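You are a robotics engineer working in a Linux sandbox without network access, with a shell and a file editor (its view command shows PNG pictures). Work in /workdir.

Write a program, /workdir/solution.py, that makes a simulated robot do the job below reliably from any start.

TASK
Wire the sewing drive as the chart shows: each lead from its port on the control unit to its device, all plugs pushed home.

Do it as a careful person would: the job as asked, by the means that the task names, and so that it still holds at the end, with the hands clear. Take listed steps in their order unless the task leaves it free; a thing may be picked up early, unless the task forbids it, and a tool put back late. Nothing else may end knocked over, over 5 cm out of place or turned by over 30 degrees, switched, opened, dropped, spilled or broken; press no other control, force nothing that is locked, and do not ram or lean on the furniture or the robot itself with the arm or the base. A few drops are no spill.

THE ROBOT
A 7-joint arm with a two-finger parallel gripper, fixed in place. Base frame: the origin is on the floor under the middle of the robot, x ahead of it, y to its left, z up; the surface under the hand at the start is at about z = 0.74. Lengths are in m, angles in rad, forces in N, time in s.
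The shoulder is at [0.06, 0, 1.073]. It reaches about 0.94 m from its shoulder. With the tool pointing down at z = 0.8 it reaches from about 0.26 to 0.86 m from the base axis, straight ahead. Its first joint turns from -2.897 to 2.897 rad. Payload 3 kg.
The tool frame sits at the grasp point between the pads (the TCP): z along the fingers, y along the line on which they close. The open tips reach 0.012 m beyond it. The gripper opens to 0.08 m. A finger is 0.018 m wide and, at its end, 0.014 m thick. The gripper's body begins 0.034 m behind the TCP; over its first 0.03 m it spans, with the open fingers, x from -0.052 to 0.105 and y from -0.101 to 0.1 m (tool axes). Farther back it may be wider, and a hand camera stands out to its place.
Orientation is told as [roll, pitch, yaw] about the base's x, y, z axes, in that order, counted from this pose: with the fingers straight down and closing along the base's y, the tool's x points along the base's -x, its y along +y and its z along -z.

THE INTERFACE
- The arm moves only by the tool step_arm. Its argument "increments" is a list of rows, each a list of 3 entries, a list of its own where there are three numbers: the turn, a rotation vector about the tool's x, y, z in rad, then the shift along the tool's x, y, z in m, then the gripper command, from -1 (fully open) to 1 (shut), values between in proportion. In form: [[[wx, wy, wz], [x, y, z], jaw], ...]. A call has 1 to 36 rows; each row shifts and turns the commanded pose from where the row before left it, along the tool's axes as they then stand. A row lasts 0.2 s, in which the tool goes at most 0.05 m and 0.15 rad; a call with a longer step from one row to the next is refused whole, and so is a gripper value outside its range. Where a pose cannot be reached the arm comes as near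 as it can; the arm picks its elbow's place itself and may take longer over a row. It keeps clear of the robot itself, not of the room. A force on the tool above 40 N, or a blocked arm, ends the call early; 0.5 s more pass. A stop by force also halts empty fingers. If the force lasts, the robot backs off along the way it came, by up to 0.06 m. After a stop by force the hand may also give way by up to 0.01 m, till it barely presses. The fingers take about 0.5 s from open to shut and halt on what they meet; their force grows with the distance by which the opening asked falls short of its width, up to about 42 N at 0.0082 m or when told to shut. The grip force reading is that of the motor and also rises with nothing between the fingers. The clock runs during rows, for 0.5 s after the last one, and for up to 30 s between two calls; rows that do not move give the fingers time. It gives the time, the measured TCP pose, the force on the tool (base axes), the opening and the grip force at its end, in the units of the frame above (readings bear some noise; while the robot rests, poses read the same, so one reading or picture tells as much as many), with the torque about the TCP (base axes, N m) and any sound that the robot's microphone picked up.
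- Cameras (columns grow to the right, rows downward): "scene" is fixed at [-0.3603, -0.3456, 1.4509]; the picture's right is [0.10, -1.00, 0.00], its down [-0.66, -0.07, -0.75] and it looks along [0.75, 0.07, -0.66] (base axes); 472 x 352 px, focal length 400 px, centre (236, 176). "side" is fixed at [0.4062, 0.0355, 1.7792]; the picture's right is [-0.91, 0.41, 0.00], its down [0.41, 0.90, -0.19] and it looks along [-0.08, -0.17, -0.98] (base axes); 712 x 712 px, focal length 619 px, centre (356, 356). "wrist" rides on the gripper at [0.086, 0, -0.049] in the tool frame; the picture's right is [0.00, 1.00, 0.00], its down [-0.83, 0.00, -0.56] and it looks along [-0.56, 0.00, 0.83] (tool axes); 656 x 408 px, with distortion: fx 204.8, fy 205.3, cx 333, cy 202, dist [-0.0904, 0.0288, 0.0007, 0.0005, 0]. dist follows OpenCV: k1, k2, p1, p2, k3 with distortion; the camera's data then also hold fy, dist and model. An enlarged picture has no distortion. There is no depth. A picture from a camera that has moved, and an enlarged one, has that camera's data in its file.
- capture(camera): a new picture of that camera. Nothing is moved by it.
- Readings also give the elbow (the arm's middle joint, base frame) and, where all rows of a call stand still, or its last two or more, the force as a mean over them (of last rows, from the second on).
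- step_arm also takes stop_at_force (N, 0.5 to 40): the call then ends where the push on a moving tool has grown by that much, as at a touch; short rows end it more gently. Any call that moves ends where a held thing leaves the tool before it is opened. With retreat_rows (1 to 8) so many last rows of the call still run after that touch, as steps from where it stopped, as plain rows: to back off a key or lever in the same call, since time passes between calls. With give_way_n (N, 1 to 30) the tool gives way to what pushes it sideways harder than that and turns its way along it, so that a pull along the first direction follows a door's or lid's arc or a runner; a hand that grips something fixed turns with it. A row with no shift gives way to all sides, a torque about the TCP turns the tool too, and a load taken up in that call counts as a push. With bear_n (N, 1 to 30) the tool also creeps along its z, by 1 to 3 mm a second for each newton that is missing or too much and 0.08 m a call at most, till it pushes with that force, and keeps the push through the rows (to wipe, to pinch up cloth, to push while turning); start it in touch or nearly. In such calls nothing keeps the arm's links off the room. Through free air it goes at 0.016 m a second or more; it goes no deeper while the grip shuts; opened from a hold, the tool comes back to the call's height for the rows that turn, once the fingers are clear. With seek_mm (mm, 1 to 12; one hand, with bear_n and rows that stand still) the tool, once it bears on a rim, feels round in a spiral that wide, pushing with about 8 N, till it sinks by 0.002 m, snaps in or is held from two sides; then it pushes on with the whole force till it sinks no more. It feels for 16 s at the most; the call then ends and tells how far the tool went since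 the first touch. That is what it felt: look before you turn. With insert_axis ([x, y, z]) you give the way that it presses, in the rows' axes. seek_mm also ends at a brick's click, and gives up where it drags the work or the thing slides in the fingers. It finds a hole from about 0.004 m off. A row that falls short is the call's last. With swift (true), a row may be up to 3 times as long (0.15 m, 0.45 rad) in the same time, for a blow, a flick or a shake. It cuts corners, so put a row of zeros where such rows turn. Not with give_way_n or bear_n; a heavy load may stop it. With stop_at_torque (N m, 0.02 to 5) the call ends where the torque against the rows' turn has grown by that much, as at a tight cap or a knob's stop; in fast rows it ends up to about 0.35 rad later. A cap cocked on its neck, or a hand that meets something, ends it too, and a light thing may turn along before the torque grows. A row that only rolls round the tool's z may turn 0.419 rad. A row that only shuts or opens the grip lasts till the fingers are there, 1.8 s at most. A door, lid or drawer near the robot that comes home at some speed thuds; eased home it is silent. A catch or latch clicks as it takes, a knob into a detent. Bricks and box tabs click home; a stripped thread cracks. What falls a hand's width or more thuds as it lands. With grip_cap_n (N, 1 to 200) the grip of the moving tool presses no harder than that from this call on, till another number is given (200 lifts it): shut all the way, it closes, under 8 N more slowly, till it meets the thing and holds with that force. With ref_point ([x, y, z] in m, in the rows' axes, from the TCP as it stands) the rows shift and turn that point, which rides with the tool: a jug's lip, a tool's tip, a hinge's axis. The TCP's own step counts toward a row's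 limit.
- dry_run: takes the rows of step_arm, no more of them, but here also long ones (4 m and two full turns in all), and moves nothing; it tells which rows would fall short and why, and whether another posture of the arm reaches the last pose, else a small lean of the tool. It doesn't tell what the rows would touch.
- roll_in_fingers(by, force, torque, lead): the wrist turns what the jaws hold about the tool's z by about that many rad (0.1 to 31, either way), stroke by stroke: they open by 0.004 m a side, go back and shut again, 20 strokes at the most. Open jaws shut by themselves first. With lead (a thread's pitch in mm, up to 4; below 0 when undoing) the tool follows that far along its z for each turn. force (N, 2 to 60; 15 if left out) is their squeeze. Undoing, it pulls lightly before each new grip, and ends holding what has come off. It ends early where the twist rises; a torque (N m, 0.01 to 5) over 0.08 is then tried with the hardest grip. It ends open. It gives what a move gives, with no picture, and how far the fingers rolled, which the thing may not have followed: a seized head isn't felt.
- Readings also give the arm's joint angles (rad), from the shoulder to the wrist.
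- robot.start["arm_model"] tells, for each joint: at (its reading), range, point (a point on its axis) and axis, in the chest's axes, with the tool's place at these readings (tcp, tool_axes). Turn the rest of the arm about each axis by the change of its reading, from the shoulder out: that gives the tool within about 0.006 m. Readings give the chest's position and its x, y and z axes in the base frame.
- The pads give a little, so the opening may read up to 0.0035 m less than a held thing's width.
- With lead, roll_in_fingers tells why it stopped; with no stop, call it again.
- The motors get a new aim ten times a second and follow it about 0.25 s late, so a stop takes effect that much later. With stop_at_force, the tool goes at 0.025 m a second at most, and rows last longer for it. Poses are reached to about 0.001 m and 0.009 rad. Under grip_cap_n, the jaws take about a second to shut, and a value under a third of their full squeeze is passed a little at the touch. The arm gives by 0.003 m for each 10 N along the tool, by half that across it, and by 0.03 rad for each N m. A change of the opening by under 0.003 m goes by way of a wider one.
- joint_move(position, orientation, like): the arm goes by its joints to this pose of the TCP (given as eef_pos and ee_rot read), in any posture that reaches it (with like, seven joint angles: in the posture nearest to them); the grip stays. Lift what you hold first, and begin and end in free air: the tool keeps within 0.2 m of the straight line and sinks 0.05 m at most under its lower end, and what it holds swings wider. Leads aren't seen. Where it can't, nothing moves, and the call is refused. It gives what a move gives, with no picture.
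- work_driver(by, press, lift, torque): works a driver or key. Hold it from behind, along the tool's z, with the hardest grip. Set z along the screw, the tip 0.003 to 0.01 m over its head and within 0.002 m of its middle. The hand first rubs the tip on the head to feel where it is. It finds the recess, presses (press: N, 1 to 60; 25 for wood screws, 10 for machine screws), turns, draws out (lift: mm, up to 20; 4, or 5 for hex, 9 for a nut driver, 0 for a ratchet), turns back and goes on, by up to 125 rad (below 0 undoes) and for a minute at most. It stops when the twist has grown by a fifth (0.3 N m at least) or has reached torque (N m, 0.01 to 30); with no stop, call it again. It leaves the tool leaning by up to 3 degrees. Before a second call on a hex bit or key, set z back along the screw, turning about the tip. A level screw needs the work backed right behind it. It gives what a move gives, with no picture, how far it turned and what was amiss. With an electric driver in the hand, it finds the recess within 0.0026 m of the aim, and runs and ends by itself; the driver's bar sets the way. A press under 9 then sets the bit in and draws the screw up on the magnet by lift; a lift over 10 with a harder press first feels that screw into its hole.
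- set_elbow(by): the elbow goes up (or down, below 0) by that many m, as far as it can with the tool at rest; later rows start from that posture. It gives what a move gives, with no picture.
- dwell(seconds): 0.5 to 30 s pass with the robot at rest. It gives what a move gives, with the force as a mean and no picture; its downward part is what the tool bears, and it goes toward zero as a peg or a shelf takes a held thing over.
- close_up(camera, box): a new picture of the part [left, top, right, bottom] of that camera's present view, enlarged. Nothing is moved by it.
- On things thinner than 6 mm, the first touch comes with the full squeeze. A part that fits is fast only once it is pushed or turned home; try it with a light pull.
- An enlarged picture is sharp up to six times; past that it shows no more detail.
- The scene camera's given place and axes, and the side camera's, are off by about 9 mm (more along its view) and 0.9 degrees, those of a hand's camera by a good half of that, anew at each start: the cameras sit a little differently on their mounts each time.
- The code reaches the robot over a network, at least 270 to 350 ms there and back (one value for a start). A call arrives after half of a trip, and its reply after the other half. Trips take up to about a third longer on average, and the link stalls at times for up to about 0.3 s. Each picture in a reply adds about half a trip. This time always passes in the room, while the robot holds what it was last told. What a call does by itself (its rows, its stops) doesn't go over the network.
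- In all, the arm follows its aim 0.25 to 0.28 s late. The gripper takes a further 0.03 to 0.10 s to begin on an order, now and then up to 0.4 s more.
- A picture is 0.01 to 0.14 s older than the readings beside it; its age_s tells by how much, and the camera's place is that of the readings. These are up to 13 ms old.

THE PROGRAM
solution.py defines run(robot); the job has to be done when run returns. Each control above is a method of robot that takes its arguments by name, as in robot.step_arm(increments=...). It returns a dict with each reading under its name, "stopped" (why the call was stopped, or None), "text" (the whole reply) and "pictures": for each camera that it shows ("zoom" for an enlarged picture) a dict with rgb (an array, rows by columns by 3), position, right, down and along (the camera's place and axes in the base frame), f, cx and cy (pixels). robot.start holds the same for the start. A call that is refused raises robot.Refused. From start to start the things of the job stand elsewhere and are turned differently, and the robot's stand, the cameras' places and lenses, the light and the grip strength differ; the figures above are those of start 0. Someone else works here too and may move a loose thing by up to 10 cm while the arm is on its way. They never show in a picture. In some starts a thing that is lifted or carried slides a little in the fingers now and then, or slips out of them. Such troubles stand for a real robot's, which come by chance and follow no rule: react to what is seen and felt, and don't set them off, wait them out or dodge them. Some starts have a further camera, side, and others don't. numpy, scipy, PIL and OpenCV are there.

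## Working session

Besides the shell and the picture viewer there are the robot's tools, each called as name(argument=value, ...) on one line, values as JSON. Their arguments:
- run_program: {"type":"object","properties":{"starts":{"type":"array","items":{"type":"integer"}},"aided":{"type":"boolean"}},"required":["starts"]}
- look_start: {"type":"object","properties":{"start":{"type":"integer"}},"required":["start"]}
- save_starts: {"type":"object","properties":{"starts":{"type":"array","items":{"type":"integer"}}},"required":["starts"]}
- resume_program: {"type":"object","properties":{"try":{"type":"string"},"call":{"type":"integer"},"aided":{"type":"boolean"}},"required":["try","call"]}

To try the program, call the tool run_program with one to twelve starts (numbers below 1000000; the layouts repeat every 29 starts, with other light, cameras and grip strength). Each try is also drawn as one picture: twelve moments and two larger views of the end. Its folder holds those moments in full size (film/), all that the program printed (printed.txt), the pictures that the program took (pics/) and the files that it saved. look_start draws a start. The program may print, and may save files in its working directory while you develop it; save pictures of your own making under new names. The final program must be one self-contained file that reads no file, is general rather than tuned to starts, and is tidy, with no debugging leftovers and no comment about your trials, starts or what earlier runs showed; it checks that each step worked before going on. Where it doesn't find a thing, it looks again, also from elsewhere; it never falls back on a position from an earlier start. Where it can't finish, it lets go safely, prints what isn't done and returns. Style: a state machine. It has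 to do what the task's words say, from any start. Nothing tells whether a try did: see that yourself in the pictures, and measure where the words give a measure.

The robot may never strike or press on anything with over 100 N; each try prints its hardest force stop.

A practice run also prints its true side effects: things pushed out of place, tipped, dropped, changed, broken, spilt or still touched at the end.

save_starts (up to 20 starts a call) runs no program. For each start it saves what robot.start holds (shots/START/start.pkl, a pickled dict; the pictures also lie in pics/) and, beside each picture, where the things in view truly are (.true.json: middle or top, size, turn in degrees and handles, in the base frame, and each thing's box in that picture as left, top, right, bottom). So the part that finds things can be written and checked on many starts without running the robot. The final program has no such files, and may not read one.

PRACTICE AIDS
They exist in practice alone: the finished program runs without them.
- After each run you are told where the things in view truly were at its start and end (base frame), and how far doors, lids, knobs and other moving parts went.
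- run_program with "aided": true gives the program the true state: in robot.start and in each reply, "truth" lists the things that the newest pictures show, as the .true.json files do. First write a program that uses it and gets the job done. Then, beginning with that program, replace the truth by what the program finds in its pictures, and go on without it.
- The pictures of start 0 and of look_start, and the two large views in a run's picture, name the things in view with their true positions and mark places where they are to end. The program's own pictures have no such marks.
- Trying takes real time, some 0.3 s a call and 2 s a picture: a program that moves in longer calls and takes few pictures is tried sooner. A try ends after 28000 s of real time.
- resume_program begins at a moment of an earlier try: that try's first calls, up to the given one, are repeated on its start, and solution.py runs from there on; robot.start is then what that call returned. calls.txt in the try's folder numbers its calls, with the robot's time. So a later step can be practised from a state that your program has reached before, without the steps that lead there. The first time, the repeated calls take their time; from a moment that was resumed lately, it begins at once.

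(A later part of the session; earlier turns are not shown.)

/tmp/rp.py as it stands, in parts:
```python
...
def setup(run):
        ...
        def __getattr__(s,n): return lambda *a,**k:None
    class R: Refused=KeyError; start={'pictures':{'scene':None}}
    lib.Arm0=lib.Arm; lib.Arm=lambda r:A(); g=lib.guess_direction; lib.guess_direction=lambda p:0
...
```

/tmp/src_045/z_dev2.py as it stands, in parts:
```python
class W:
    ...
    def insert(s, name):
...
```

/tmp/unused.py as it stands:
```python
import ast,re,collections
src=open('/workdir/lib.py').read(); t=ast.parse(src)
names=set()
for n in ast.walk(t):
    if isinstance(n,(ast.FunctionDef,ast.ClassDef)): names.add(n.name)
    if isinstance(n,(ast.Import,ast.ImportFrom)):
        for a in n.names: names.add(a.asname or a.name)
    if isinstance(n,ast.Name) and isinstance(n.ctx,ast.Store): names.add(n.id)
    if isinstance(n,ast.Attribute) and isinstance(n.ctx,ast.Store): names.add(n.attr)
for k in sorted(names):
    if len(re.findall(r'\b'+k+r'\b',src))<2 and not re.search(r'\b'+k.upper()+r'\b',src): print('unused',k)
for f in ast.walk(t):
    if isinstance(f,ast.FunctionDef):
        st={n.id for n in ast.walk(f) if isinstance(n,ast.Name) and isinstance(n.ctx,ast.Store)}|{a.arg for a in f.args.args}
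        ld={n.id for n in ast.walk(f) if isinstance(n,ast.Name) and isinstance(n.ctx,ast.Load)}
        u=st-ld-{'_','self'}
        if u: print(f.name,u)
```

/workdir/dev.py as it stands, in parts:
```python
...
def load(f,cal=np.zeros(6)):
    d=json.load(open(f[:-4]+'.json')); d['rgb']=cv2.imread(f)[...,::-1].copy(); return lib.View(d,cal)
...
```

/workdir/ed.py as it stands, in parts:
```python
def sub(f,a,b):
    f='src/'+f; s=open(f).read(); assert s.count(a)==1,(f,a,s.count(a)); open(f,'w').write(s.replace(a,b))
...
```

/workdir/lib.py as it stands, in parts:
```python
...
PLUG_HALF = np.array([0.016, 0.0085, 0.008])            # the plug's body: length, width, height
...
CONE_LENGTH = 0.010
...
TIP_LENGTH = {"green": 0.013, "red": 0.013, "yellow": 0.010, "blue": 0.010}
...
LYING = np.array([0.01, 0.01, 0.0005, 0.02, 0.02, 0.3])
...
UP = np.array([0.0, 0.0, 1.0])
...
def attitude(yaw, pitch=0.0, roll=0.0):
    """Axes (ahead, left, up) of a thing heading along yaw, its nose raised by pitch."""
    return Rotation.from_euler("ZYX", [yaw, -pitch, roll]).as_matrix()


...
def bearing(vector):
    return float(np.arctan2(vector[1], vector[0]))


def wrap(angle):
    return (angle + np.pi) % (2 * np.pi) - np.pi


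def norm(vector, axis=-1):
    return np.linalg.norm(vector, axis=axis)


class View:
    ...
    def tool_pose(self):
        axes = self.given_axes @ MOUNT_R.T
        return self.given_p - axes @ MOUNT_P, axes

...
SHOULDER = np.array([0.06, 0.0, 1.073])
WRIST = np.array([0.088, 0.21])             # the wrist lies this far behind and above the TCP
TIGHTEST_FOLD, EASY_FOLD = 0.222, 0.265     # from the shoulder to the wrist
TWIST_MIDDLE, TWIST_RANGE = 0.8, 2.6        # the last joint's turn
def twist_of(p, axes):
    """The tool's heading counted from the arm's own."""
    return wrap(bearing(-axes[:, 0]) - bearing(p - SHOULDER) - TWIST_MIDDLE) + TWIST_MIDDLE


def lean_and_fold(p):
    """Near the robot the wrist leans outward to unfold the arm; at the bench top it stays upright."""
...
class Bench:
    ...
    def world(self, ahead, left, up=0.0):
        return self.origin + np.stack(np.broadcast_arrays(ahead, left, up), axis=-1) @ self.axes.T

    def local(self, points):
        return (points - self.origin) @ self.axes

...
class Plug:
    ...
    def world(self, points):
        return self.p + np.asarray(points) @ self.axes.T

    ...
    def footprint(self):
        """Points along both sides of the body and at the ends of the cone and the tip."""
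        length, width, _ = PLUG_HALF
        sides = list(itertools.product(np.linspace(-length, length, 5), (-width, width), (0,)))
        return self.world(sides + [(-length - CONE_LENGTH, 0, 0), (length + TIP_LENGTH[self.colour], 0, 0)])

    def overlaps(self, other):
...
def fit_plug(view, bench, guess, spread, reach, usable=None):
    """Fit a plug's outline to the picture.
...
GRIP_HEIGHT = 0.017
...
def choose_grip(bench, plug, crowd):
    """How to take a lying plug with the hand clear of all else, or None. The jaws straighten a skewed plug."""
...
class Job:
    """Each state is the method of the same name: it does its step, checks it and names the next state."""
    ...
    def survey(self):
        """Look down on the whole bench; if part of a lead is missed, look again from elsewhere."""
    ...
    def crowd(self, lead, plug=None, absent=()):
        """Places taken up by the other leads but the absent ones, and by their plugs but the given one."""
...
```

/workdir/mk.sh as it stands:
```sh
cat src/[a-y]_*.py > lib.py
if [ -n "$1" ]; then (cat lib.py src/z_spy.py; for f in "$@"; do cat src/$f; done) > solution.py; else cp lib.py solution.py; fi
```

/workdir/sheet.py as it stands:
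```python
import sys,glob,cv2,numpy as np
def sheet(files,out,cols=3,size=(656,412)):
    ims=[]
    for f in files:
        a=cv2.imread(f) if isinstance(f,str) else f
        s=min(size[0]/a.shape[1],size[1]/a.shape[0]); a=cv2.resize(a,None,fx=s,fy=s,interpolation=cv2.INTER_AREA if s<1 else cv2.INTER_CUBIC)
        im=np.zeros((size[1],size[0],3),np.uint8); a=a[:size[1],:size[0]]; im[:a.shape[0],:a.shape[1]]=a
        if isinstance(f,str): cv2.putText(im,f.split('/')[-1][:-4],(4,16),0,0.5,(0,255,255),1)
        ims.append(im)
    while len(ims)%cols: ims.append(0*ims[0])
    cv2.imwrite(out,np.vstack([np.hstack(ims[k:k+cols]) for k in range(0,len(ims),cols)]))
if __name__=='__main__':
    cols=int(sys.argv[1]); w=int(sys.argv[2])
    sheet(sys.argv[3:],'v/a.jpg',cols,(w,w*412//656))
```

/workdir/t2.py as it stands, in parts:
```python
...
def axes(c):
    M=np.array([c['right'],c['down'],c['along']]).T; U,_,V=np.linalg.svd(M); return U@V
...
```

run_program(starts=[2050,2038,2041,2030])

```text
start 2050: the program ran to its end; ended at 27 s after 20 calls; force stops 0; side effects: none; picture: runs/048_start2050/film.png
truly, at the start (base frame, m): green lead middle [0.302, 0.25, 0.743]; green plug middle [0.386, 0.317, 0.748], turned -87.0 degrees; green plug middle [0.401, 0.213, 0.748], turned -74.0 degrees; yellow lead middle [0.117, 0.511, 0.743]; yellow plug middle [0.125, 0.622, 0.748], turned -40.0 degrees; yellow plug middle [0.225, 0.538, 0.748], turned -40.0 degrees; red lead middle [0.457, 0.119, 0.743]; red plug middle [0.521, 0.212, 0.748], turned -70.0 degrees; red plug middle [0.566, 0.09, 0.748], turned -70.0 degrees; blue lead middle [0.252, 0.363, 0.743]; blue plug middle [0.247, 0.472, 0.748], turned -36.0 degrees; blue plug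 middle [0.358, 0.404, 0.748], turned -34.0 degrees; pink footbed middle [0.657, 0.057, 0.762], turned -45.0 degrees
truly, at the end (base frame, m): green lead middle [0.302, 0.25, 0.743]; green plug middle [0.386, 0.317, 0.748], turned -87.0 degrees; green plug middle [0.401, 0.213, 0.748], turned -74.0 degrees; yellow lead middle [0.117, 0.511, 0.743]; yellow plug middle [0.125, 0.622, 0.748], turned -40.0 degrees; yellow plug middle [0.225, 0.538, 0.748], turned -40.0 degrees; red lead middle [0.457, 0.119, 0.743]; red plug middle [0.521, 0.212, 0.748], turned -70.0 degrees; red plug middle [0.566, 0.09, 0.748], turned -70.0 degrees; blue lead middle [0.252, 0.363, 0.743]; blue plug middle [0.247, 0.472, 0.748], turned -36.0 degrees; blue plug middle [0.358, 0.404, 0.748], turned -34.0 degrees; pink footbed middle [0.657, 0.057, 0.762], turned -45.0 degrees
None CALIBRATE [None, 42]
0.0 CALIBRATE [0, 43]
flip CALIBRATE [None, None, 42]
real CALIBRATE [33]

start 2038: the program ran to its end; ended at 27 s after 20 calls; force stops 0; side effects: none; picture: runs/048_start2038/film.png
truly, at the start (base frame, m): green lead middle [0.203, -0.249, 0.745]; green plug middle [0.302, -0.252, 0.748], turned -137.0 degrees; green plug middle [0.247, -0.362, 0.748], turned -129.0 degrees; yellow lead middle [0.394, -0.014, 0.743]; yellow plug middle [0.495, -0.062, 0.748], turned -151.0 degrees; yellow plug middle [0.381, -0.125, 0.748], turned -151.0 degrees; red lead middle [0.018, -0.482, 0.743]; red plug middle [0.131, -0.493, 0.748], turned -130.0 degrees; red plug middle [0.047, -0.592, 0.748], turned -130.0 degrees; blue lead middle [0.214, -0.256, 0.743]; blue plug middle [0.294, -0.333, 0.748], turned -169.0 degrees; blue plug middle [0.163, -0.358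, 0.748], turned -173.0 degrees
truly, at the end (base frame, m): green lead middle [0.203, -0.249, 0.745]; green plug middle [0.302, -0.252, 0.748], turned -137.0 degrees; green plug middle [0.247, -0.362, 0.748], turned -129.0 degrees; yellow lead middle [0.394, -0.014, 0.743]; yellow plug middle [0.495, -0.062, 0.748], turned -151.0 degrees; yellow plug middle [0.381, -0.125, 0.748], turned -151.0 degrees; red lead middle [0.018, -0.482, 0.743]; red plug middle [0.131, -0.493, 0.748], turned -130.0 degrees; red plug middle [0.047, -0.592, 0.748], turned -130.0 degrees; blue lead middle [0.214, -0.256, 0.743]; blue plug middle [0.294, -0.333, 0.748], turned -169.0 degrees; blue plug middle [0.163, -0.358, 0.748], turned -173.0 degrees; wiring chart middle [0.566, -0.567, 0.873], turned -141.0 degrees
None CALIBRATE [None, -54]
0.0 CALIBRATE [0, -43]
flip CALIBRATE [None, None, -54]
real CALIBRATE [-53]

start 2041: the program ran to its end; ended at 31 s after 20 calls; force stops 0; side effects: none; picture: runs/048_start2041/film.png
truly, at the start (base frame, m): green lead middle [0.2, 0.322, 0.745]; green plug middle [0.162, 0.43, 0.748], turned -15.0 degrees; green plug middle [0.288, 0.393, 0.748], turned -16.0 degrees; yellow lead middle [-0.026, 0.571, 0.743]; yellow plug middle [0.014, 0.675, 0.748], turned -57.0 degrees; yellow plug middle [0.085, 0.567, 0.748], turned -57.0 degrees; red lead middle [0.261, 0.194, 0.743]; red plug middle [0.326, 0.286, 0.748], turned -70.0 degrees; red plug middle [0.37, 0.164, 0.748], turned -70.0 degrees; blue lead middle [0.116, 0.402, 0.743]; blue plug middle [0.137, 0.511, 0.748], turned -47.0 degrees; blue plug middle [0.226, 0.416, 0.748], turned -47.0 degrees
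truly, at the end (base frame, m): green lead middle [0.2, 0.322, 0.745]; green plug middle [0.162, 0.43, 0.748], turned -15.0 degrees; green plug middle [0.288, 0.393, 0.748], turned -16.0 degrees; yellow lead middle [-0.026, 0.571, 0.743]; yellow plug middle [0.014, 0.675, 0.748], turned -57.0 degrees; yellow plug middle [0.085, 0.567, 0.748], turned -57.0 degrees; red lead middle [0.261, 0.194, 0.743]; red plug middle [0.326, 0.286, 0.748], turned -70.0 degrees; red plug middle [0.37, 0.164, 0.748], turned -70.0 degrees; blue lead middle [0.116, 0.402, 0.743]; blue plug middle [0.137, 0.511, 0.748], turned -47.0 degrees; blue plug middle [0.226, 0.416, 0.748], turned -47.0 degrees
None CALIBRATE [None, 54]
0.0 CALIBRATE [0, 54]
flip CALIBRATE [None, None, 54]
real CALIBRATE [65]

start 2030: the program ran to its end; ended at 23 s after 17 calls; force stops 0; side effects: none; picture: runs/048_start2030/film.png
truly, at the start (base frame, m): green lead middle [0.211, -0.243, 0.743]; green plug middle [0.317, -0.207, 0.748], turned -106.0 degrees; green plug middle [0.281, -0.331, 0.748], turned -106.0 degrees; yellow lead middle [0.423, -0.004, 0.743]; yellow plug middle [0.53, -0.038, 0.748], turned -144.0 degrees; yellow plug middle [0.425, -0.115, 0.748], turned -144.0 degrees; red lead middle [0.037, -0.31, 0.741]; red plug middle [0.143, -0.274, 0.748], turned -106.0 degrees; red plug middle [0.107, -0.399, 0.748], turned -106.0 degrees; blue lead middle [0.367, -0.049, 0.744]; blue plug middle [0.469, -0.097, 0.748], turned -150.0 degrees; blue plug middle [0.354, -0.16, 0.748], turned -151.0 degrees
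truly, at the end (base frame, m): green lead middle [0.211, -0.243, 0.743]; green plug middle [0.317, -0.207, 0.748], turned -106.0 degrees; green plug middle [0.281, -0.331, 0.748], turned -106.0 degrees; yellow lead middle [0.423, -0.004, 0.743]; yellow plug middle [0.53, -0.038, 0.748], turned -144.0 degrees; yellow plug middle [0.425, -0.115, 0.748], turned -144.0 degrees; red lead middle [0.037, -0.31, 0.741]; red plug middle [0.143, -0.274, 0.748], turned -106.0 degrees; red plug middle [0.107, -0.399, 0.748], turned -106.0 degrees; blue lead middle [0.367, -0.049, 0.744]; blue plug middle [0.469, -0.097, 0.748], turned -150.0 degrees; blue plug middle [0.354, -0.16, 0.748], turned -151.0 degrees; wiring chart middle [0.61, -0.512, 0.873], turned -143.0 degrees
None CALIBRATE [None, -47]
0.0 CALIBRATE [0, -38]
flip CALIBRATE [None, -13]
real CALIBRATE [-32]
```

```bash
cd /workdir && sh mk.sh && python3 /tmp/unused.py; awk 'length>120' lib.py | wc -l; cp solution.py v/clean_049.py; rm -rf /tmp/src_049; cp -r src /tmp/src_049
sed -i "s/class R: Refused=KeyError; start={'pictures':{'scene':None}}/class R: Refused=KeyError; start={'pictures':{'scene':dict(json.load(open(run+'\/pics\/000_scene.json')),rgb=cv2.imread(run+'\/pics\/000_scene.png'))}}/" /tmp/rp.py
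cat > /tmp/margin.py <<'E'
import sys; sys.path.insert(0,'/tmp')
from rp import *
_r=lib.Job.refine; _fp=lib.find_plates
for run in sorted(glob.glob('runs/04[0-7]_start*')):
    if run[5:8] in ('044','046') or run.endswith('047_start2050'): continue
    rec=[]; pl=[]
    def refine(s):
        c=_r(s); rec.append(sum(c.values())); return c
    def fp(v,z):
        p=_fp(v,z); pl.append(len(p)); return p
    lib.Job.refine=refine; lib.find_plates=fp
    try: setup(run); print(run[5:],rec,pl,flush=True)
    except Exception as e: print(run[5:],'ERR',repr(e)[:60],rec,pl,flush=True); lib.Arm=lib.Arm0
E
OMP_NUM_THREADS=1 nohup python3 /tmp/margin.py > /tmp/margin.txt 2>&1 &
```

```text
0
```

run_program(starts=[2055,2056,2057,2058,2059,2060,2061,2062,2063,2064,2065,2066])

```text
start 2055: the program ran to its end; ended at 692 s after 369 calls; force stops 0; side effects: none; picture: runs/049_start2055/film.png
truly, at the start (base frame, m): green lead middle [0.171, -0.288, 0.743]; green plug middle [0.281, -0.314, 0.748], turned -138.0 degrees; green plug middle [0.185, -0.401, 0.748], turned -138.0 degrees; yellow lead middle [0.373, 0.012, 0.743]; yellow plug middle [0.475, -0.034, 0.748], turned -150.0 degrees; yellow plug middle [0.363, -0.099, 0.748], turned -150.0 degrees; red lead middle [0.108, -0.293, 0.744]; red plug middle [0.204, -0.351, 0.748], turned -157.0 degrees; red plug middle [0.085, -0.404, 0.748], turned -155.0 degrees; blue lead middle [0.307, -0.152, 0.743]; blue plug middle [0.421, -0.168, 0.748], turned -136.0 degrees; blue plug middle [0.327, -0.258, 0.748], turned -136.0 degrees; pink footbed middle [-0.014, -0.587, 0.762], turned -135.0 degrees; heel strap middle [0.074, -0.696, 0.771], turned -135.0 degrees; cork midsole middle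 [-0.078, -0.651, 0.766], turned -135.0 degrees; sole board middle [-0.078, -0.651, 0.75], turned -135.0 degrees
truly, at the end (base frame, m): green lead middle [0.401, -0.16, 0.765]; green plug middle [0.53, -0.142, 0.776], turned -135.0 degrees; green plug middle [0.383, -0.29, 0.776], turned -135.0 degrees; yellow lead middle [0.228, -0.325, 0.762]; yellow plug middle [0.35, -0.319, 0.776], turned -135.0 degrees; yellow plug middle [0.222, -0.448, 0.776], turned -135.0 degrees; red lead middle [0.334, -0.224, 0.761]; red plug middle [0.46, -0.213, 0.776], turned -135.0 degrees; red plug middle [0.32, -0.352, 0.776], turned -135.0 degrees; blue lead middle [0.159, -0.399, 0.765]; blue plug middle [0.288, -0.382, 0.776], turned -135.0 degrees; blue plug middle [0.147, -0.522, 0.776], turned -135.0 degrees; pink footbed middle [-0.014, -0.587, 0.762], turned -135.0 degrees; heel strap middle [0.074, -0.696, 0.771], turned -135.0 degrees; cork midsole middle [-0.078, -0.651, 0.766], turned -135.0 degrees; sole board middle [-0.078, -0.651, 0.75], turned -135.0 degrees

start 2056: the program ran to its end; ended at 668 s after 358 calls; force stops 0; side effects: none; picture: runs/049_start2056/film.png
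truly, at the start (base frame, m): green lead middle [0.313, 0.22, 0.743]; green plug middle [0.352, 0.326, 0.748], turned -55.0 degrees; green plug middle [0.426, 0.219, 0.748], turned -55.0 degrees; yellow lead middle [0.109, 0.35, 0.744]; yellow plug middle [0.115, 0.461, 0.748], turned -38.0 degrees; yellow plug middle [0.217, 0.38, 0.748], turned -39.0 degrees; red lead middle [0.485, 0.021, 0.743]; red plug middle [0.464, 0.132, 0.748], turned -24.0 degrees; red plug middle [0.583, 0.078, 0.748], turned -24.0 degrees; blue lead middle [0.198, 0.31, 0.743]; blue plug middle [0.201, 0.421, 0.748], turned -39.0 degrees; blue plug middle [0.306, 0.342, 0.748], turned -36.0 degrees; wiring chart middle [0.614, 0.531, 0.873], turned -47.0 degrees
truly, at the end (base frame, m): green lead middle [0.195, 0.436, 0.767]; green plug middle [0.177, 0.566, 0.776], turned -45.0 degrees; green plug middle [0.325, 0.418, 0.776], turned -45.0 degrees; yellow lead middle [0.36, 0.263, 0.764]; yellow plug middle [0.355, 0.386, 0.776], turned -45.0 degrees; yellow plug middle [0.483, 0.257, 0.776], turned -45.0 degrees; red lead middle [0.259, 0.368, 0.763]; red plug middle [0.248, 0.495, 0.776], turned -45.0 degrees; red plug middle [0.387, 0.356, 0.776], turned -45.0 degrees; blue lead middle [0.431, 0.197, 0.766]; blue plug middle [0.417, 0.324, 0.776], turned -45.0 degrees; blue plug middle [0.558, 0.183, 0.776], turned -45.0 degrees; pink footbed middle [0.622, 0.021, 0.762], turned -45.0 degrees; heel strap middle [0.732, 0.109, 0.771], turned -45.0 degrees; cork midsole middle [0.686, -0.043, 0.766], turned -45.0 degrees; sole board middle [0.686, -0.042, 0.75], turned -45.0 degrees

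start 2057: the program ran to its end; ended at 774 s after 416 calls; force stops 1, the hardest at 40 N; side effects: none; picture: runs/049_start2057/film.png
truly, at the start (base frame, m): green lead middle [0.281, 0.23, 0.743]; green plug middle [0.302, 0.341, 0.748], turned -46.0 degrees; green plug middle [0.393, 0.248, 0.748], turned -46.0 degrees; yellow lead middle [0.128, 0.34, 0.744]; yellow plug middle [0.097, 0.447, 0.748], turned -20.0 degrees; yellow plug middle [0.22, 0.404, 0.748], turned -19.0 degrees; red lead middle [0.393, 0.068, 0.743]; red plug middle [0.387, 0.18, 0.748], turned -32.0 degrees; red plug middle [0.497, 0.112, 0.748], turned -32.0 degrees; blue lead middle [0.193, 0.361, 0.743]; blue plug middle [0.188, 0.472, 0.748], turned -33.0 degrees; blue plug middle [0.297, 0.402, 0.748], turned -33.0 degrees; pink footbed middle [0.587, 0.057, 0.762], turned -45.0 degrees; cork midsole middle [0.651, -0.007, 0.766], turned -45.0 degrees; heel strap middle [0.696, 0.145, 0.771], turned -45.0 degrees; sole board middle [0.651, -0.007, 0.75], turned -45.0 degrees
truly, at the end (base frame, m): green lead middle [0.161, 0.473, 0.762]; green plug middle [0.142, 0.601, 0.776], turned -45.0 degrees; green plug middle [0.29, 0.453, 0.776], turned -45.0 degrees; yellow lead middle [0.325, 0.299, 0.762]; yellow plug middle [0.319, 0.421, 0.776], turned -45.0 degrees; yellow plug middle [0.448, 0.293, 0.776], turned -45.0 degrees; red lead middle [0.227, 0.404, 0.757]; red plug middle [0.213, 0.53, 0.776], turned -45.0 degrees; red plug middle [0.352, 0.391, 0.776], turned -45.0 degrees; blue lead middle [0.395, 0.232, 0.765]; blue plug middle [0.382, 0.359, 0.776], turned -45.0 degrees; blue plug middle [0.522, 0.218, 0.776], turned -45.0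 degrees; pink footbed middle [0.587, 0.057, 0.762], turned -45.0 degrees; heel strap middle [0.696, 0.145, 0.771], turned -45.0 degrees; cork midsole middle [0.651, -0.007, 0.766], turned -45.0 degrees; sole board middle [0.651, -0.007, 0.75], turned -45.0 degrees
GRASP_PLUG: something lies under the fingers

start 2058: the program ran to its end; ended at 713 s after 397 calls; force stops 0; side effects: none; picture: runs/049_start2058/film.png
truly, at the start (base frame, m): green lead middle [0.348, 0.252, 0.743]; green plug middle [0.316, 0.361, 0.748], turned -19.0 degrees; green plug middle [0.439, 0.319, 0.748], turned -19.0 degrees; yellow lead middle [0.123, 0.429, 0.743]; yellow plug middle [0.107, 0.54, 0.748], turned -27.0 degrees; yellow plug middle [0.222, 0.481, 0.748], turned -27.0 degrees; red lead middle [0.474, 0.126, 0.743]; red plug middle [0.546, 0.214, 0.748], turned -75.0 degrees; red plug middle [0.58, 0.088, 0.748], turned -75.0 degrees; blue lead middle [0.286, 0.331, 0.744]; blue plug middle [0.312, 0.44, 0.748], turned -49.0 degrees; blue plug middle [0.397, 0.342, 0.748], turned -49.0 degrees
truly, at the end (base frame, m): green lead middle [0.267, 0.437, 0.763]; green plug middle [0.248, 0.566, 0.776], turned -45.0 degrees; green plug middle [0.396, 0.418, 0.776], turned -45.0 degrees; yellow lead middle [0.431, 0.263, 0.764]; yellow plug middle [0.425, 0.386, 0.776], turned -45.0 degrees; yellow plug middle [0.554, 0.257, 0.776], turned -45.0 degrees; red lead middle [0.331, 0.368, 0.759]; red plug middle [0.319, 0.495, 0.776], turned -45.0 degrees; red plug middle [0.458, 0.356, 0.776], turned -46.0 degrees; blue lead middle [0.501, 0.197, 0.766]; blue plug middle [0.488, 0.324, 0.776], turned -45.0 degrees; blue plug middle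 [0.628, 0.183, 0.776], turned -45.0 degrees; pink footbed middle [0.693, 0.021, 0.762], turned -45.0 degrees; heel strap middle [0.802, 0.109, 0.771], turned -45.0 degrees; cork midsole middle [0.757, -0.043, 0.766], turned -45.0 degrees; sole board middle [0.757, -0.042, 0.75], turned -45.0 degrees

start 2059: the program ran to its end; ended at 641 s after 346 calls; force stops 0; side effects: none; picture: runs/049_start2059/film.png
truly, at the start (base frame, m): green lead middle [0.211, -0.243, 0.743]; green plug middle [0.317, -0.207, 0.748], turned -106.0 degrees; green plug middle [0.281, -0.332, 0.748], turned -106.0 degrees; yellow lead middle [0.423, -0.004, 0.743]; yellow plug middle [0.53, -0.038, 0.748], turned -144.0 degrees; yellow plug middle [0.425, -0.115, 0.748], turned -144.0 degrees; red lead middle [0.037, -0.31, 0.741]; red plug middle [0.143, -0.274, 0.748], turned -106.0 degrees; red plug middle [0.107, -0.399, 0.748], turned -106.0 degrees; blue lead middle [0.367, -0.049, 0.744]; blue plug middle [0.469, -0.097, 0.748], turned -150.0 degrees; blue plug middle [0.354, -0.16, 0.748], turned -151.0 degrees; pink footbed middle [0.057, -0.516, 0.762], turned -135.0 degrees; heel strap middle [0.145, -0.626, 0.771], turned -135.0 degrees; cork midsole middle [-0.007, -0.58, 0.766], turned -135.0 degrees; sole board middle [-0.007, -0.58, 0.75], turned -135.0 degrees
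truly, at the end (base frame, m): green lead middle [0.472, -0.089, 0.766]; green plug middle [0.601, -0.071, 0.776], turned -135.0 degrees; green plug middle [0.454, -0.219, 0.776], turned -135.0 degrees; yellow lead middle [0.298, -0.254, 0.765]; yellow plug middle [0.421, -0.249, 0.776], turned -135.0 degrees; yellow plug middle [0.292, -0.377, 0.776], turned -135.0 degrees; red lead middle [0.403, -0.153, 0.763]; red plug middle [0.53, -0.142, 0.776], turned -135.0 degrees; red plug middle [0.391, -0.281, 0.776], turned -135.0 degrees; blue lead middle [0.232, -0.324, 0.766]; blue plug middle [0.359, -0.311, 0.776], turned -135.0 degrees; blue plug middle [0.218, -0.452, 0.776], turned -135.0 degrees; pink footbed middle [0.057, -0.516, 0.762], turned -135.0 degrees; heel strap middle [0.145, -0.626, 0.771], turned -135.0 degrees; cork midsole middle [-0.007, -0.58, 0.766], turned -135.0 degrees; sole board middle [-0.007, -0.58, 0.75], turned -135.0 degrees

start 2060: the program ran to its end; ended at 646 s after 352 calls; force stops 0; side effects: none; picture: runs/049_start2060/film.png
truly, at the start (base frame, m): green lead middle [0.317, 0.207, 0.743]; green plug middle [0.318, 0.32, 0.748], turned -37.0 degrees; green plug middle [0.428, 0.239, 0.748], turned -40.0 degrees; yellow lead middle [0.252, 0.343, 0.743]; yellow plug middle [0.217, 0.445, 0.748], turned -19.0 degrees; yellow plug middle [0.344, 0.413, 0.748], turned -21.0 degrees; red lead middle [0.48, 0.067, 0.743]; red plug middle [0.554, 0.152, 0.748], turned -77.0 degrees; red plug middle [0.585, 0.026, 0.748], turned -76.0 degrees; blue lead middle [0.267, 0.343, 0.744]; blue plug middle [0.296, 0.455, 0.748], turned -48.0 degrees; blue plug middle [0.374, 0.349, 0.748], turned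 -47.0 degrees
truly, at the end (base frame, m): green lead middle [0.266, 0.436, 0.765]; green plug middle [0.248, 0.566, 0.776], turned -45.0 degrees; green plug middle [0.396, 0.418, 0.776], turned -45.0 degrees; yellow lead middle [0.431, 0.263, 0.764]; yellow plug middle [0.425, 0.386, 0.776], turned -45.0 degrees; yellow plug middle [0.554, 0.257, 0.776], turned -45.0 degrees; red lead middle [0.33, 0.368, 0.762]; red plug middle [0.318, 0.495, 0.776], turned -45.0 degrees; red plug middle [0.458, 0.356, 0.776], turned -45.0 degrees; blue lead middle [0.501, 0.198, 0.766]; blue plug middle [0.488, 0.324, 0.776], turned -45.0 degrees; blue plug middle [0.628, 0.183, 0.776], turned -45.0 degrees; pink footbed middle [0.693, 0.021, 0.762], turned -45.0 degrees; heel strap middle [0.802, 0.109, 0.771], turned -45.0 degrees; cork midsole middle [0.757, -0.043, 0.766], turned -45.0 degrees; sole board middle [0.757, -0.042, 0.75], turned -45.0 degrees

start 2061: the program ran to its end; ended at 687 s after 388 calls; force stops 0; side effects: none; picture: runs/049_start2061/film.png
truly, at the start (base frame, m): green lead middle [0.388, 0.219, 0.744]; green plug middle [0.334, 0.319, 0.748], turned -6.0 degrees; green plug middle [0.463, 0.304, 0.748], turned -6.0 degrees; yellow lead middle [0.126, 0.463, 0.743]; yellow plug middle [0.104, 0.573, 0.748], turned -24.0 degrees; yellow plug middle [0.223, 0.519, 0.748], turned -24.0 degrees; red lead middle [0.391, 0.133, 0.745]; red plug middle [0.411, 0.246, 0.748], turned -44.0 degrees; red plug middle [0.5, 0.153, 0.748], turned -43.0 degrees; blue lead middle [0.319, 0.29, 0.743]; blue plug middle [0.294, 0.399, 0.748], turned -23.0 degrees; blue plug middle [0.414, 0.348, 0.748], turned -23.0 degrees
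truly, at the end (base frame, m): green lead middle [0.23, 0.472, 0.766]; green plug middle [0.212, 0.601, 0.776], turned -45.0 degrees; green plug middle [0.36, 0.454, 0.776], turned -45.0 degrees; yellow lead middle [0.395, 0.299, 0.763]; yellow plug middle [0.39, 0.421, 0.776], turned -45.0 degrees; yellow plug middle [0.519, 0.293, 0.776], turned -45.0 degrees; red lead middle [0.296, 0.402, 0.762]; red plug middle [0.283, 0.53, 0.776], turned -43.0 degrees; red plug middle [0.422, 0.392, 0.776], turned -45.0 degrees; blue lead middle [0.466, 0.232, 0.766]; blue plug middle [0.452, 0.359, 0.776], turned -45.0 degrees; blue plug middle [0.593, 0.218, 0.776], turned -45.0 degrees; pink footbed middle [0.657, 0.057, 0.762], turned -45.0 degrees; heel strap middle [0.767, 0.145, 0.771], turned -45.0 degrees; cork midsole middle [0.721, -0.007, 0.766], turned -45.0 degrees; sole board middle [0.721, -0.007, 0.75], turned -45.0 degrees

start 2062: the program ran to its end; ended at 690 s after 368 calls; force stops 0; side effects: none; picture: runs/049_start2062/film.png
truly, at the start (base frame, m): green lead middle [0.294, 0.179, 0.745]; green plug middle [0.273, 0.291, 0.748], turned -24.0 degrees; green plug middle [0.392, 0.237, 0.748], turned -25.0 degrees; yellow lead middle [0.235, 0.286, 0.744]; yellow plug middle [0.186, 0.383, 0.748], turned -12.0 degrees; yellow plug middle [0.316, 0.366, 0.748], turned -11.0 degrees; red lead middle [0.442, 0.052, 0.743]; red plug middle [0.525, 0.128, 0.748], turned -82.0 degrees; red plug middle [0.543, 0.0, 0.748], turned -82.0 degrees; blue lead middle [0.242, 0.236, 0.743]; blue plug middle [0.231, 0.347, 0.748], turned -31.0 degrees; blue plug middle [0.344, 0.281, 0.748], turned -29.0 degrees
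truly, at the end (base frame, m): green lead middle [0.23, 0.402, 0.765]; green plug middle [0.212, 0.531, 0.776], turned -45.0 degrees; green plug middle [0.36, 0.383, 0.776], turned -45.0 degrees; yellow lead middle [0.396, 0.228, 0.761]; yellow plug middle [0.39, 0.35, 0.776], turned -44.0 degrees; yellow plug middle [0.519, 0.222, 0.776], turned -45.0 degrees; red lead middle [0.295, 0.333, 0.76]; red plug middle [0.283, 0.46, 0.776], turned -45.0 degrees; red plug middle [0.422, 0.321, 0.776], turned -46.0 degrees; blue lead middle [0.466, 0.163, 0.761]; blue plug middle [0.452, 0.288, 0.776], turned -45.0 degrees; blue plug middle [0.593, 0.148, 0.776], turned -45.0 degrees; pink footbed middle [0.657, -0.014, 0.762], turned -45.0 degrees; heel strap middle [0.767, 0.074, 0.771], turned -45.0 degrees; cork midsole middle [0.721, -0.078, 0.766], turned -45.0 degrees; sole board middle [0.721, -0.078, 0.75], turned -45.0 degrees

start 2063: the program ran to its end; ended at 663 s after 358 calls; force stops 0; side effects: none; picture: runs/049_start2063/film.png
truly, at the start (base frame, m): green lead middle [0.221, 0.25, 0.743]; green plug middle [0.294, 0.329, 0.748], turned -80.0 degrees; green plug middle [0.329, 0.213, 0.748], turned -76.0 degrees; yellow lead middle [0.096, 0.372, 0.745]; yellow plug middle [0.092, 0.482, 0.748], turned -33.0 degrees; yellow plug middle [0.202, 0.413, 0.748], turned -35.0 degrees; red lead middle [0.418, 0.052, 0.743]; red plug middle [0.373, 0.155, 0.748], turned -12.0 degrees; red plug middle [0.501, 0.129, 0.748], turned -12.0 degrees; blue lead middle [0.148, 0.346, 0.744]; blue plug middle [0.168, 0.462, 0.748], turned -38.0 degrees; blue plug middle [0.24, 0.372, 0.748], turned -31.0 degrees; wiring chart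 middle [0.556, 0.583, 0.873], turned -48.0 degrees
truly, at the end (base frame, m): green lead middle [0.16, 0.472, 0.767]; green plug middle [0.142, 0.601, 0.776], turned -45.0 degrees; green plug middle [0.289, 0.454, 0.776], turned -45.0 degrees; yellow lead middle [0.324, 0.299, 0.765]; yellow plug middle [0.319, 0.421, 0.776], turned -45.0 degrees; yellow plug middle [0.448, 0.292, 0.777], turned -45.0 degrees; red lead middle [0.224, 0.403, 0.763]; red plug middle [0.212, 0.531, 0.776], turned -45.0 degrees; red plug middle [0.352, 0.391, 0.776], turned -45.0 degrees; blue lead middle [0.395, 0.232, 0.766]; blue plug middle [0.382, 0.359, 0.776], turned -45.0 degrees; blue plug middle [0.522, 0.218, 0.776], turned -45.0 degrees; pink footbed middle [0.587, 0.057, 0.762], turned -45.0 degrees; heel strap middle [0.696, 0.145, 0.771], turned -45.0 degrees; cork midsole middle [0.651, -0.007, 0.766], turned -45.0 degrees; sole board middle [0.651, -0.007, 0.75], turned -45.0 degrees

start 2064: the program ran to its end; ended at 692 s after 375 calls; force stops 0; side effects: none; picture: runs/049_start2064/film.png
truly, at the start (base frame, m): green lead middle [0.413, 0.16, 0.744]; green plug middle [0.379, 0.267, 0.748], turned -17.0 degrees; green plug middle [0.505, 0.229, 0.748], turned -20.0 degrees; yellow lead middle [0.097, 0.492, 0.743]; yellow plug middle [0.162, 0.583, 0.748], turned -71.0 degrees; yellow plug middle [0.204, 0.46, 0.748], turned -71.0 degrees; red lead middle [0.501, 0.131, 0.743]; red plug middle [0.577, 0.216, 0.748], turned -78.0 degrees; red plug middle [0.605, 0.089, 0.748], turned -75.0 degrees; blue lead middle [0.301, 0.209, 0.744]; blue plug middle [0.32, 0.321, 0.748], turned -44.0 degrees; blue plug middle [0.416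, 0.219, 0.748], turned -51.0 degrees; pink footbed middle [0.693, 0.021, 0.762], turned -45.0 degrees; heel strap middle [0.802, 0.109, 0.771], turned -45.0 degrees
truly, at the end (base frame, m): green lead middle [0.266, 0.436, 0.767]; green plug middle [0.248, 0.566, 0.776], turned -45.0 degrees; green plug middle [0.396, 0.418, 0.776], turned -45.0 degrees; yellow lead middle [0.431, 0.263, 0.765]; yellow plug middle [0.425, 0.386, 0.777], turned -45.0 degrees; yellow plug middle [0.554, 0.257, 0.776], turned -45.0 degrees; red lead middle [0.33, 0.368, 0.763]; red plug middle [0.319, 0.495, 0.776], turned -45.0 degrees; red plug middle [0.458, 0.356, 0.776], turned -45.0 degrees; blue lead middle [0.502, 0.196, 0.767]; blue plug middle [0.488, 0.324, 0.776], turned -45.0 degrees; blue plug middle [0.628, 0.183, 0.776], turned -45.0 degrees; pink footbed middle [0.693, 0.021, 0.762], turned -45.0 degrees; heel strap middle [0.802, 0.109, 0.771], turned -45.0 degrees; cork midsole middle [0.757, -0.043, 0.766], turned -45.0 degrees; sole board middle [0.757, -0.042, 0.75], turned -45.0 degrees

start 2065: the program ran to its end; ended at 616 s after 350 calls; force stops 0; side effects: none; picture: runs/049_start2065/film.png
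truly, at the start (base frame, m): green lead middle [0.368, 0.192, 0.743]; green plug middle [0.358, 0.305, 0.748], turned -30.0 degrees; green plug middle [0.47, 0.239, 0.748], turned -30.0 degrees; yellow lead middle [0.076, 0.556, 0.743]; yellow plug middle [0.115, 0.661, 0.748], turned -56.0 degrees; yellow plug middle [0.188, 0.553, 0.748], turned -56.0 degrees; red lead middle [0.471, 0.057, 0.743]; red plug middle [0.476, 0.17, 0.748], turned -37.0 degrees; red plug middle [0.579, 0.091, 0.748], turned -37.0 degrees; blue lead middle [0.193, 0.383, 0.743]; blue plug middle [0.268, 0.466, 0.748], turned -78.0 degrees; blue plug middle [0.295, 0.339, 0.748], turned -78.0 degrees
truly, at the end (base frame, m): green lead middle [0.23, 0.472, 0.766]; green plug middle [0.212, 0.601, 0.776], turned -45.0 degrees; green plug middle [0.36, 0.454, 0.776], turned -45.0 degrees; yellow lead middle [0.395, 0.299, 0.764]; yellow plug middle [0.39, 0.421, 0.776], turned -45.0 degrees; yellow plug middle [0.519, 0.293, 0.776], turned -45.0 degrees; red lead middle [0.295, 0.403, 0.762]; red plug middle [0.283, 0.531, 0.776], turned -45.0 degrees; red plug middle [0.422, 0.391, 0.776], turned -45.0 degrees; blue lead middle [0.466, 0.232, 0.766]; blue plug middle [0.452, 0.359, 0.776], turned -45.0 degrees; blue plug middle [0.593, 0.218, 0.776], turned -45.0 degrees; pink footbed middle [0.657, 0.057, 0.762], turned -45.0 degrees; heel strap middle [0.767, 0.145, 0.771], turned -45.0 degrees; cork midsole middle [0.721, -0.007, 0.766], turned -45.0 degrees; sole board middle [0.721, -0.007, 0.75], turned -45.0 degrees

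start 2066: the program ran to its end; ended at 773 s after 413 calls; force stops 0; side effects: none; picture: runs/049_start2066/film.png
truly, at the start (base frame, m): green lead middle [0.307, 0.193, 0.743]; green plug middle [0.348, 0.298, 0.748], turned -56.0 degrees; green plug middle [0.42, 0.19, 0.748], turned -56.0 degrees; yellow lead middle [0.073, 0.372, 0.743]; yellow plug middle [0.035, 0.477, 0.748], turned -16.0 degrees; yellow plug middle [0.16, 0.442, 0.748], turned -16.0 degrees; red lead middle [0.45, 0.021, 0.743]; red plug middle [0.431, 0.132, 0.748], turned -25.0 degrees; red plug middle [0.549, 0.076, 0.748], turned -25.0 degrees; blue lead middle [0.202, 0.301, 0.743]; blue plug middle [0.213, 0.412, 0.748], turned -42.0 degrees; blue plug middle [0.31, 0.326, 0.748], turned -42.0 degrees
truly, at the end (base frame, m): green lead middle [0.196, 0.436, 0.763]; green plug middle [0.177, 0.566, 0.776], turned -45.0 degrees; green plug middle [0.325, 0.418, 0.776], turned -45.0 degrees; yellow lead middle [0.36, 0.263, 0.764]; yellow plug middle [0.355, 0.386, 0.776], turned -45.0 degrees; yellow plug middle [0.483, 0.257, 0.776], turned -45.0 degrees; red lead middle [0.26, 0.368, 0.761]; red plug middle [0.248, 0.495, 0.776], turned -45.0 degrees; red plug middle [0.387, 0.356, 0.776], turned -46.0 degrees; blue lead middle [0.43, 0.196, 0.767]; blue plug middle [0.417, 0.324, 0.776], turned -45.0 degrees; blue plug middle [0.558, 0.183, 0.776], turned -45.0 degrees; pink footbed middle [0.622, 0.021, 0.762], turned -45.0 degrees; heel strap middle [0.732, 0.109, 0.771], turned -45.0 degrees; cork midsole middle [0.686, -0.043, 0.766], turned -45.0 degrees; sole board middle [0.686, -0.042, 0.75], turned -45.0 degrees
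```

```bash
cd /workdir && awk '{print $2,$3,$4}' /tmp/margin.txt | sort | uniq -c | sort -rn | head -5; wc -l /tmp/margin.txt; grep ERR /tmp/margin.txt | head; python3 - <<'E'
import sys; sys.path.insert(0,'/tmp')
from rp import *
from lib import *
from sheet import sheet
ims=[]
for run in ('runs/049_start2057','runs/042_start2026'):
    j,V=setup(run); b=j.bench; print(run,'shoulder',b.local(SHOULDER).round(3))
    ns=sorted(V); P={n:dev.load(V[n],j.arm.correction).tool_pose() for n in ns}
    for a,c in zip(ns,ns[1:]):
        h=b.local(P[a][0]); h2=b.local(P[c][0])
        if 0.055<h[2]<0.068 and h2[2]>0.25:
            p,ax=P[a]; g=p*[1,1,0]+(b.z+GRIP_HEIGHT)*UP
            print(a,c,h.round(3),'yaw',round(np.degrees(wrap(bearing(-ax[:,0])-b.yaw))),'twist',round(twist_of(p,ax),2),'fold',lean_and_fold(g)[1].round(3),'r',norm((g-SHOULDER)[:2]).round(3))
            k=ns.index(a); ims+=[V[ns[k-1]],V[a],V[ns[k+2]]]
sheet(ims,'v/a.jpg',3,(500,312))
E
```

```text
     26 [16, 16, 18,
      8 [18, 18, 20,
      8 [17, 17, 19,
      8 [14, 14, 16,
      4 [15, 15, 17,
55 /tmp/margin.txt
runs/049_start2057 shoulder [-0.497 -0.093  0.333]
177 186 [-0.079  0.122  0.06 ] yaw -9 twist -0.63 fold 0.397 r 0.471
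runs/042_start2026 shoulder [-0.447  0.043  0.333]
204 212 [-0.079  0.115  0.063] yaw -19 twist -0.52 fold 0.305 r 0.374
```

View /workdir/v/a.jpg

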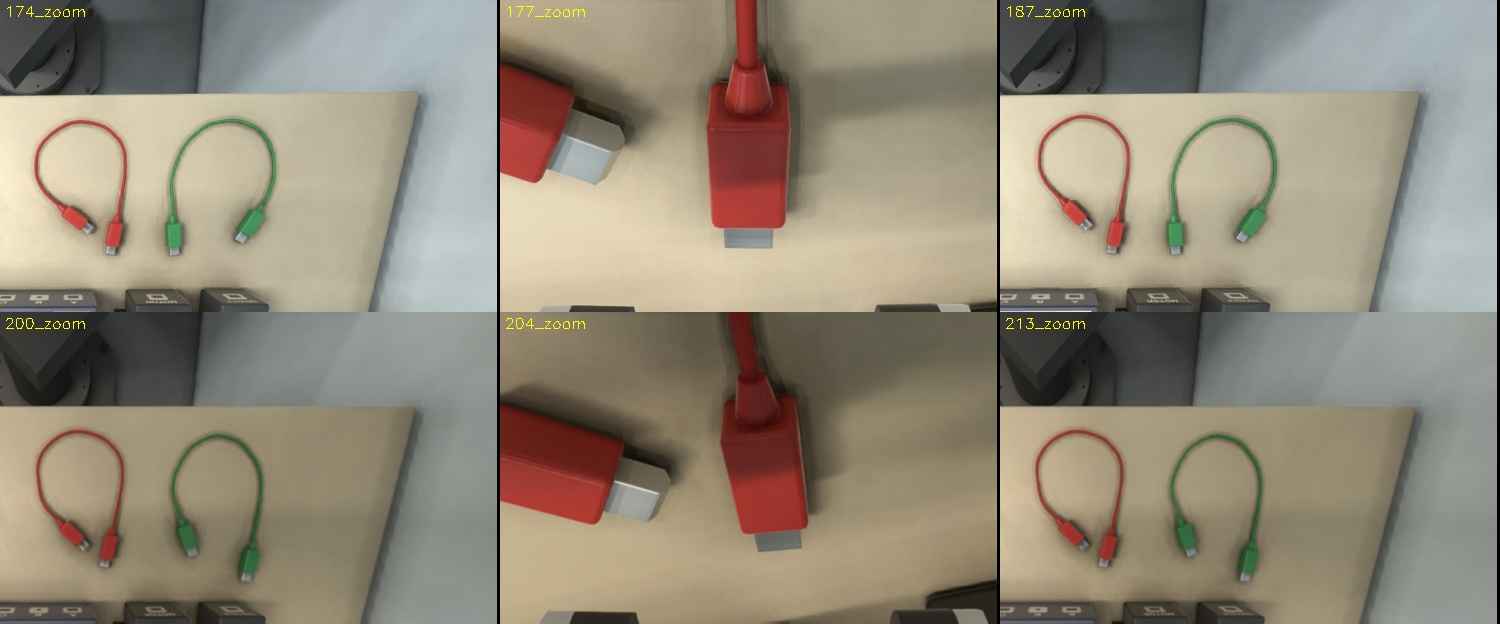

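```bash
cd /workdir && sort -t'[' -k2,2n /tmp/margin.txt | head -5; cat > /tmp/tip.py <<'E'
import sys; sys.path.insert(0,'/tmp')
from rp import *
from lib import *
for run,n,m in (('runs/049_start2057',173,177),('runs/042_start2026',199,204)):
    j,V=setup(run); b=j.bench; survey(j,V,n,[]); L=j.leads['red']
    v=dev.load(V[m],j.arm.correction)
    fine=[fit_plug(v,b,p,LYING,0.004) for p in L.plugs]
    print(run,[((b.local(p.p)*1e3).round().tolist(),round(np.degrees(wrap(p.yaw-b.yaw)))) for p in L.plugs],[((b.local(p.p)*1e3).round().tolist(),round(np.degrees(wrap(p.yaw-b.yaw))),round(q,2)) for p,q in fine])
    for p in (L.plugs[0],fine[0][0]):
        g=choose_grip(b,p,j.crowd(L,L.plugs[0]))
        if g is None: print('  none'); continue
        tip=L.plugs[1].world([[0.029,s,0] for s in (-0.006,0,0.006)])
        print('  skew',round(wrap(bearing(-g.axes[:,0])-p.yaw),2),'open',g.opening,'tip in tool',(((tip-g.p)@attitude(bearing(-g.axes[:,0])))[:,:2]*1e3).round().tolist())
E
python3 /tmp/tip.py; PYTHONPATH=. python3 - <<'E'
from ed import *
sub('d_plugs.py','''        """Points along both sides of the body and at the ends of the cone and the tip."""
        length, width, _ = PLUG_HALF
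        sides = list(itertools.product(np.linspace(-length, length, 5), (-width, width), (0,)))
        return self.world(sides + [(-length - CONE_LENGTH, 0, 0), (length + TIP_LENGTH[self.colour], 0, 0)])
''','''        """Points along both sides of the body, at the corners of the tip and at the end of the cone."""
        length, width, _ = PLUG_HALF
        sides = list(itertools.product(np.linspace(-length, length, 5), (-width, width), (0,)))
        tip = [(length + TIP_LENGTH[self.colour], side * 0.7 * width, 0) for side in (-1, 1)]
        return self.world(sides + tip + [(-length - CONE_LENGTH, 0, 0)])
''')
E
sh mk.sh; grep -n "footprint" lib.py; python3 /tmp/tip.py
```

```text
040_start2001 [14, 14, 16, 19] [7, 4, 3, 4, 4, 3, 2, 2]
040_start2003 [14, 14, 16, 18] [7, 4, 3, 4, 4, 3, 2, 2]
040_start2006 [14, 14, 16, 18] [7, 4, 3, 4, 4, 3, 2, 2]
040_start2007 [14, 14, 16, 18] [7, 4, 3, 4, 4, 3, 2, 2]
041_start2013 [14, 14, 16, 18] [7, 4, 3, 4, 4, 3, 2, 2]
runs/049_start2057 [([-77.0, 121.0, 8.0], -9), ([-99.0, 69.0, 8.0], 51)] [([-77.0, 121.0, 7.0], -10, np.float64(0.93)), ([-100.0, 68.0, 8.0], 52, np.float64(0.42))]
  skew 0.0 open 0.026 tip in tool [[8.0, -33.0], [3.0, -30.0], [-3.0, -27.0]]
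  skew -0.3 open 0.0341 tip in tool [[20.0, -27.0], [14.0, -26.0], [8.0, -25.0]]
runs/042_start2026 [([-77.0, 114.0, 8.0], -10), ([-95.0, 65.0, 8.0], 46)] [([-78.0, 114.0, 7.0], -13, np.float64(0.91)), ([-96.0, 65.0, 7.0], 47, np.float64(0.68))]
  skew -0.15 open 0.03005 tip in tool [[20.0, -29.0], [14.0, -26.0], [9.0, -24.0]]
  skew -0.15 open 0.03005 tip in tool [[22.0, -27.0], [16.0, -25.0], [11.0, -23.0]]
527:    def footprint(self):
770:        self.places = bench.local(np.vstack([shown] + [plug.footprint() for plug in self.plugs]))[:, :2]
1208:                     self.bench.local(np.reshape([other.footprint() for other in plugs], (-1, 3)))[:, :2])
runs/049_start2057 [([-77.0, 121.0, 8.0], -9), ([-99.0, 69.0, 8.0], 51)] [([-77.0, 121.0, 7.0], -10, np.float64(0.93)), ([-100.0, 68.0, 8.0], 52, np.float64(0.42))]
  none
  skew -0.45 open 0.038149999999999996 tip in tool [[24.0, -24.0], [18.0, -24.0], [12.0, -23.0]]
runs/042_start2026 [([-77.0, 114.0, 8.0], -10), ([-95.0, 65.0, 8.0], 46)] [([-78.0, 114.0, 7.0], -13, np.float64(0.91)), ([-96.0, 65.0, 7.0], 47, np.float64(0.68))]
  skew -0.45 open 0.038149999999999996 tip in tool [[29.0, -21.0], [23.0, -20.0], [17.0, -19.0]]
  skew -0.45 open 0.038149999999999996 tip in tool [[30.0, -19.0], [24.0, -19.0], [18.0, -18.0]]
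```

```bash
cd /workdir && sh mk.sh && python3 /tmp/unused.py; awk 'length>120' lib.py | wc -l; cp solution.py v/clean_050.py; rm -rf /tmp/src_050; cp -r src /tmp/src_050
```

```text
0
```

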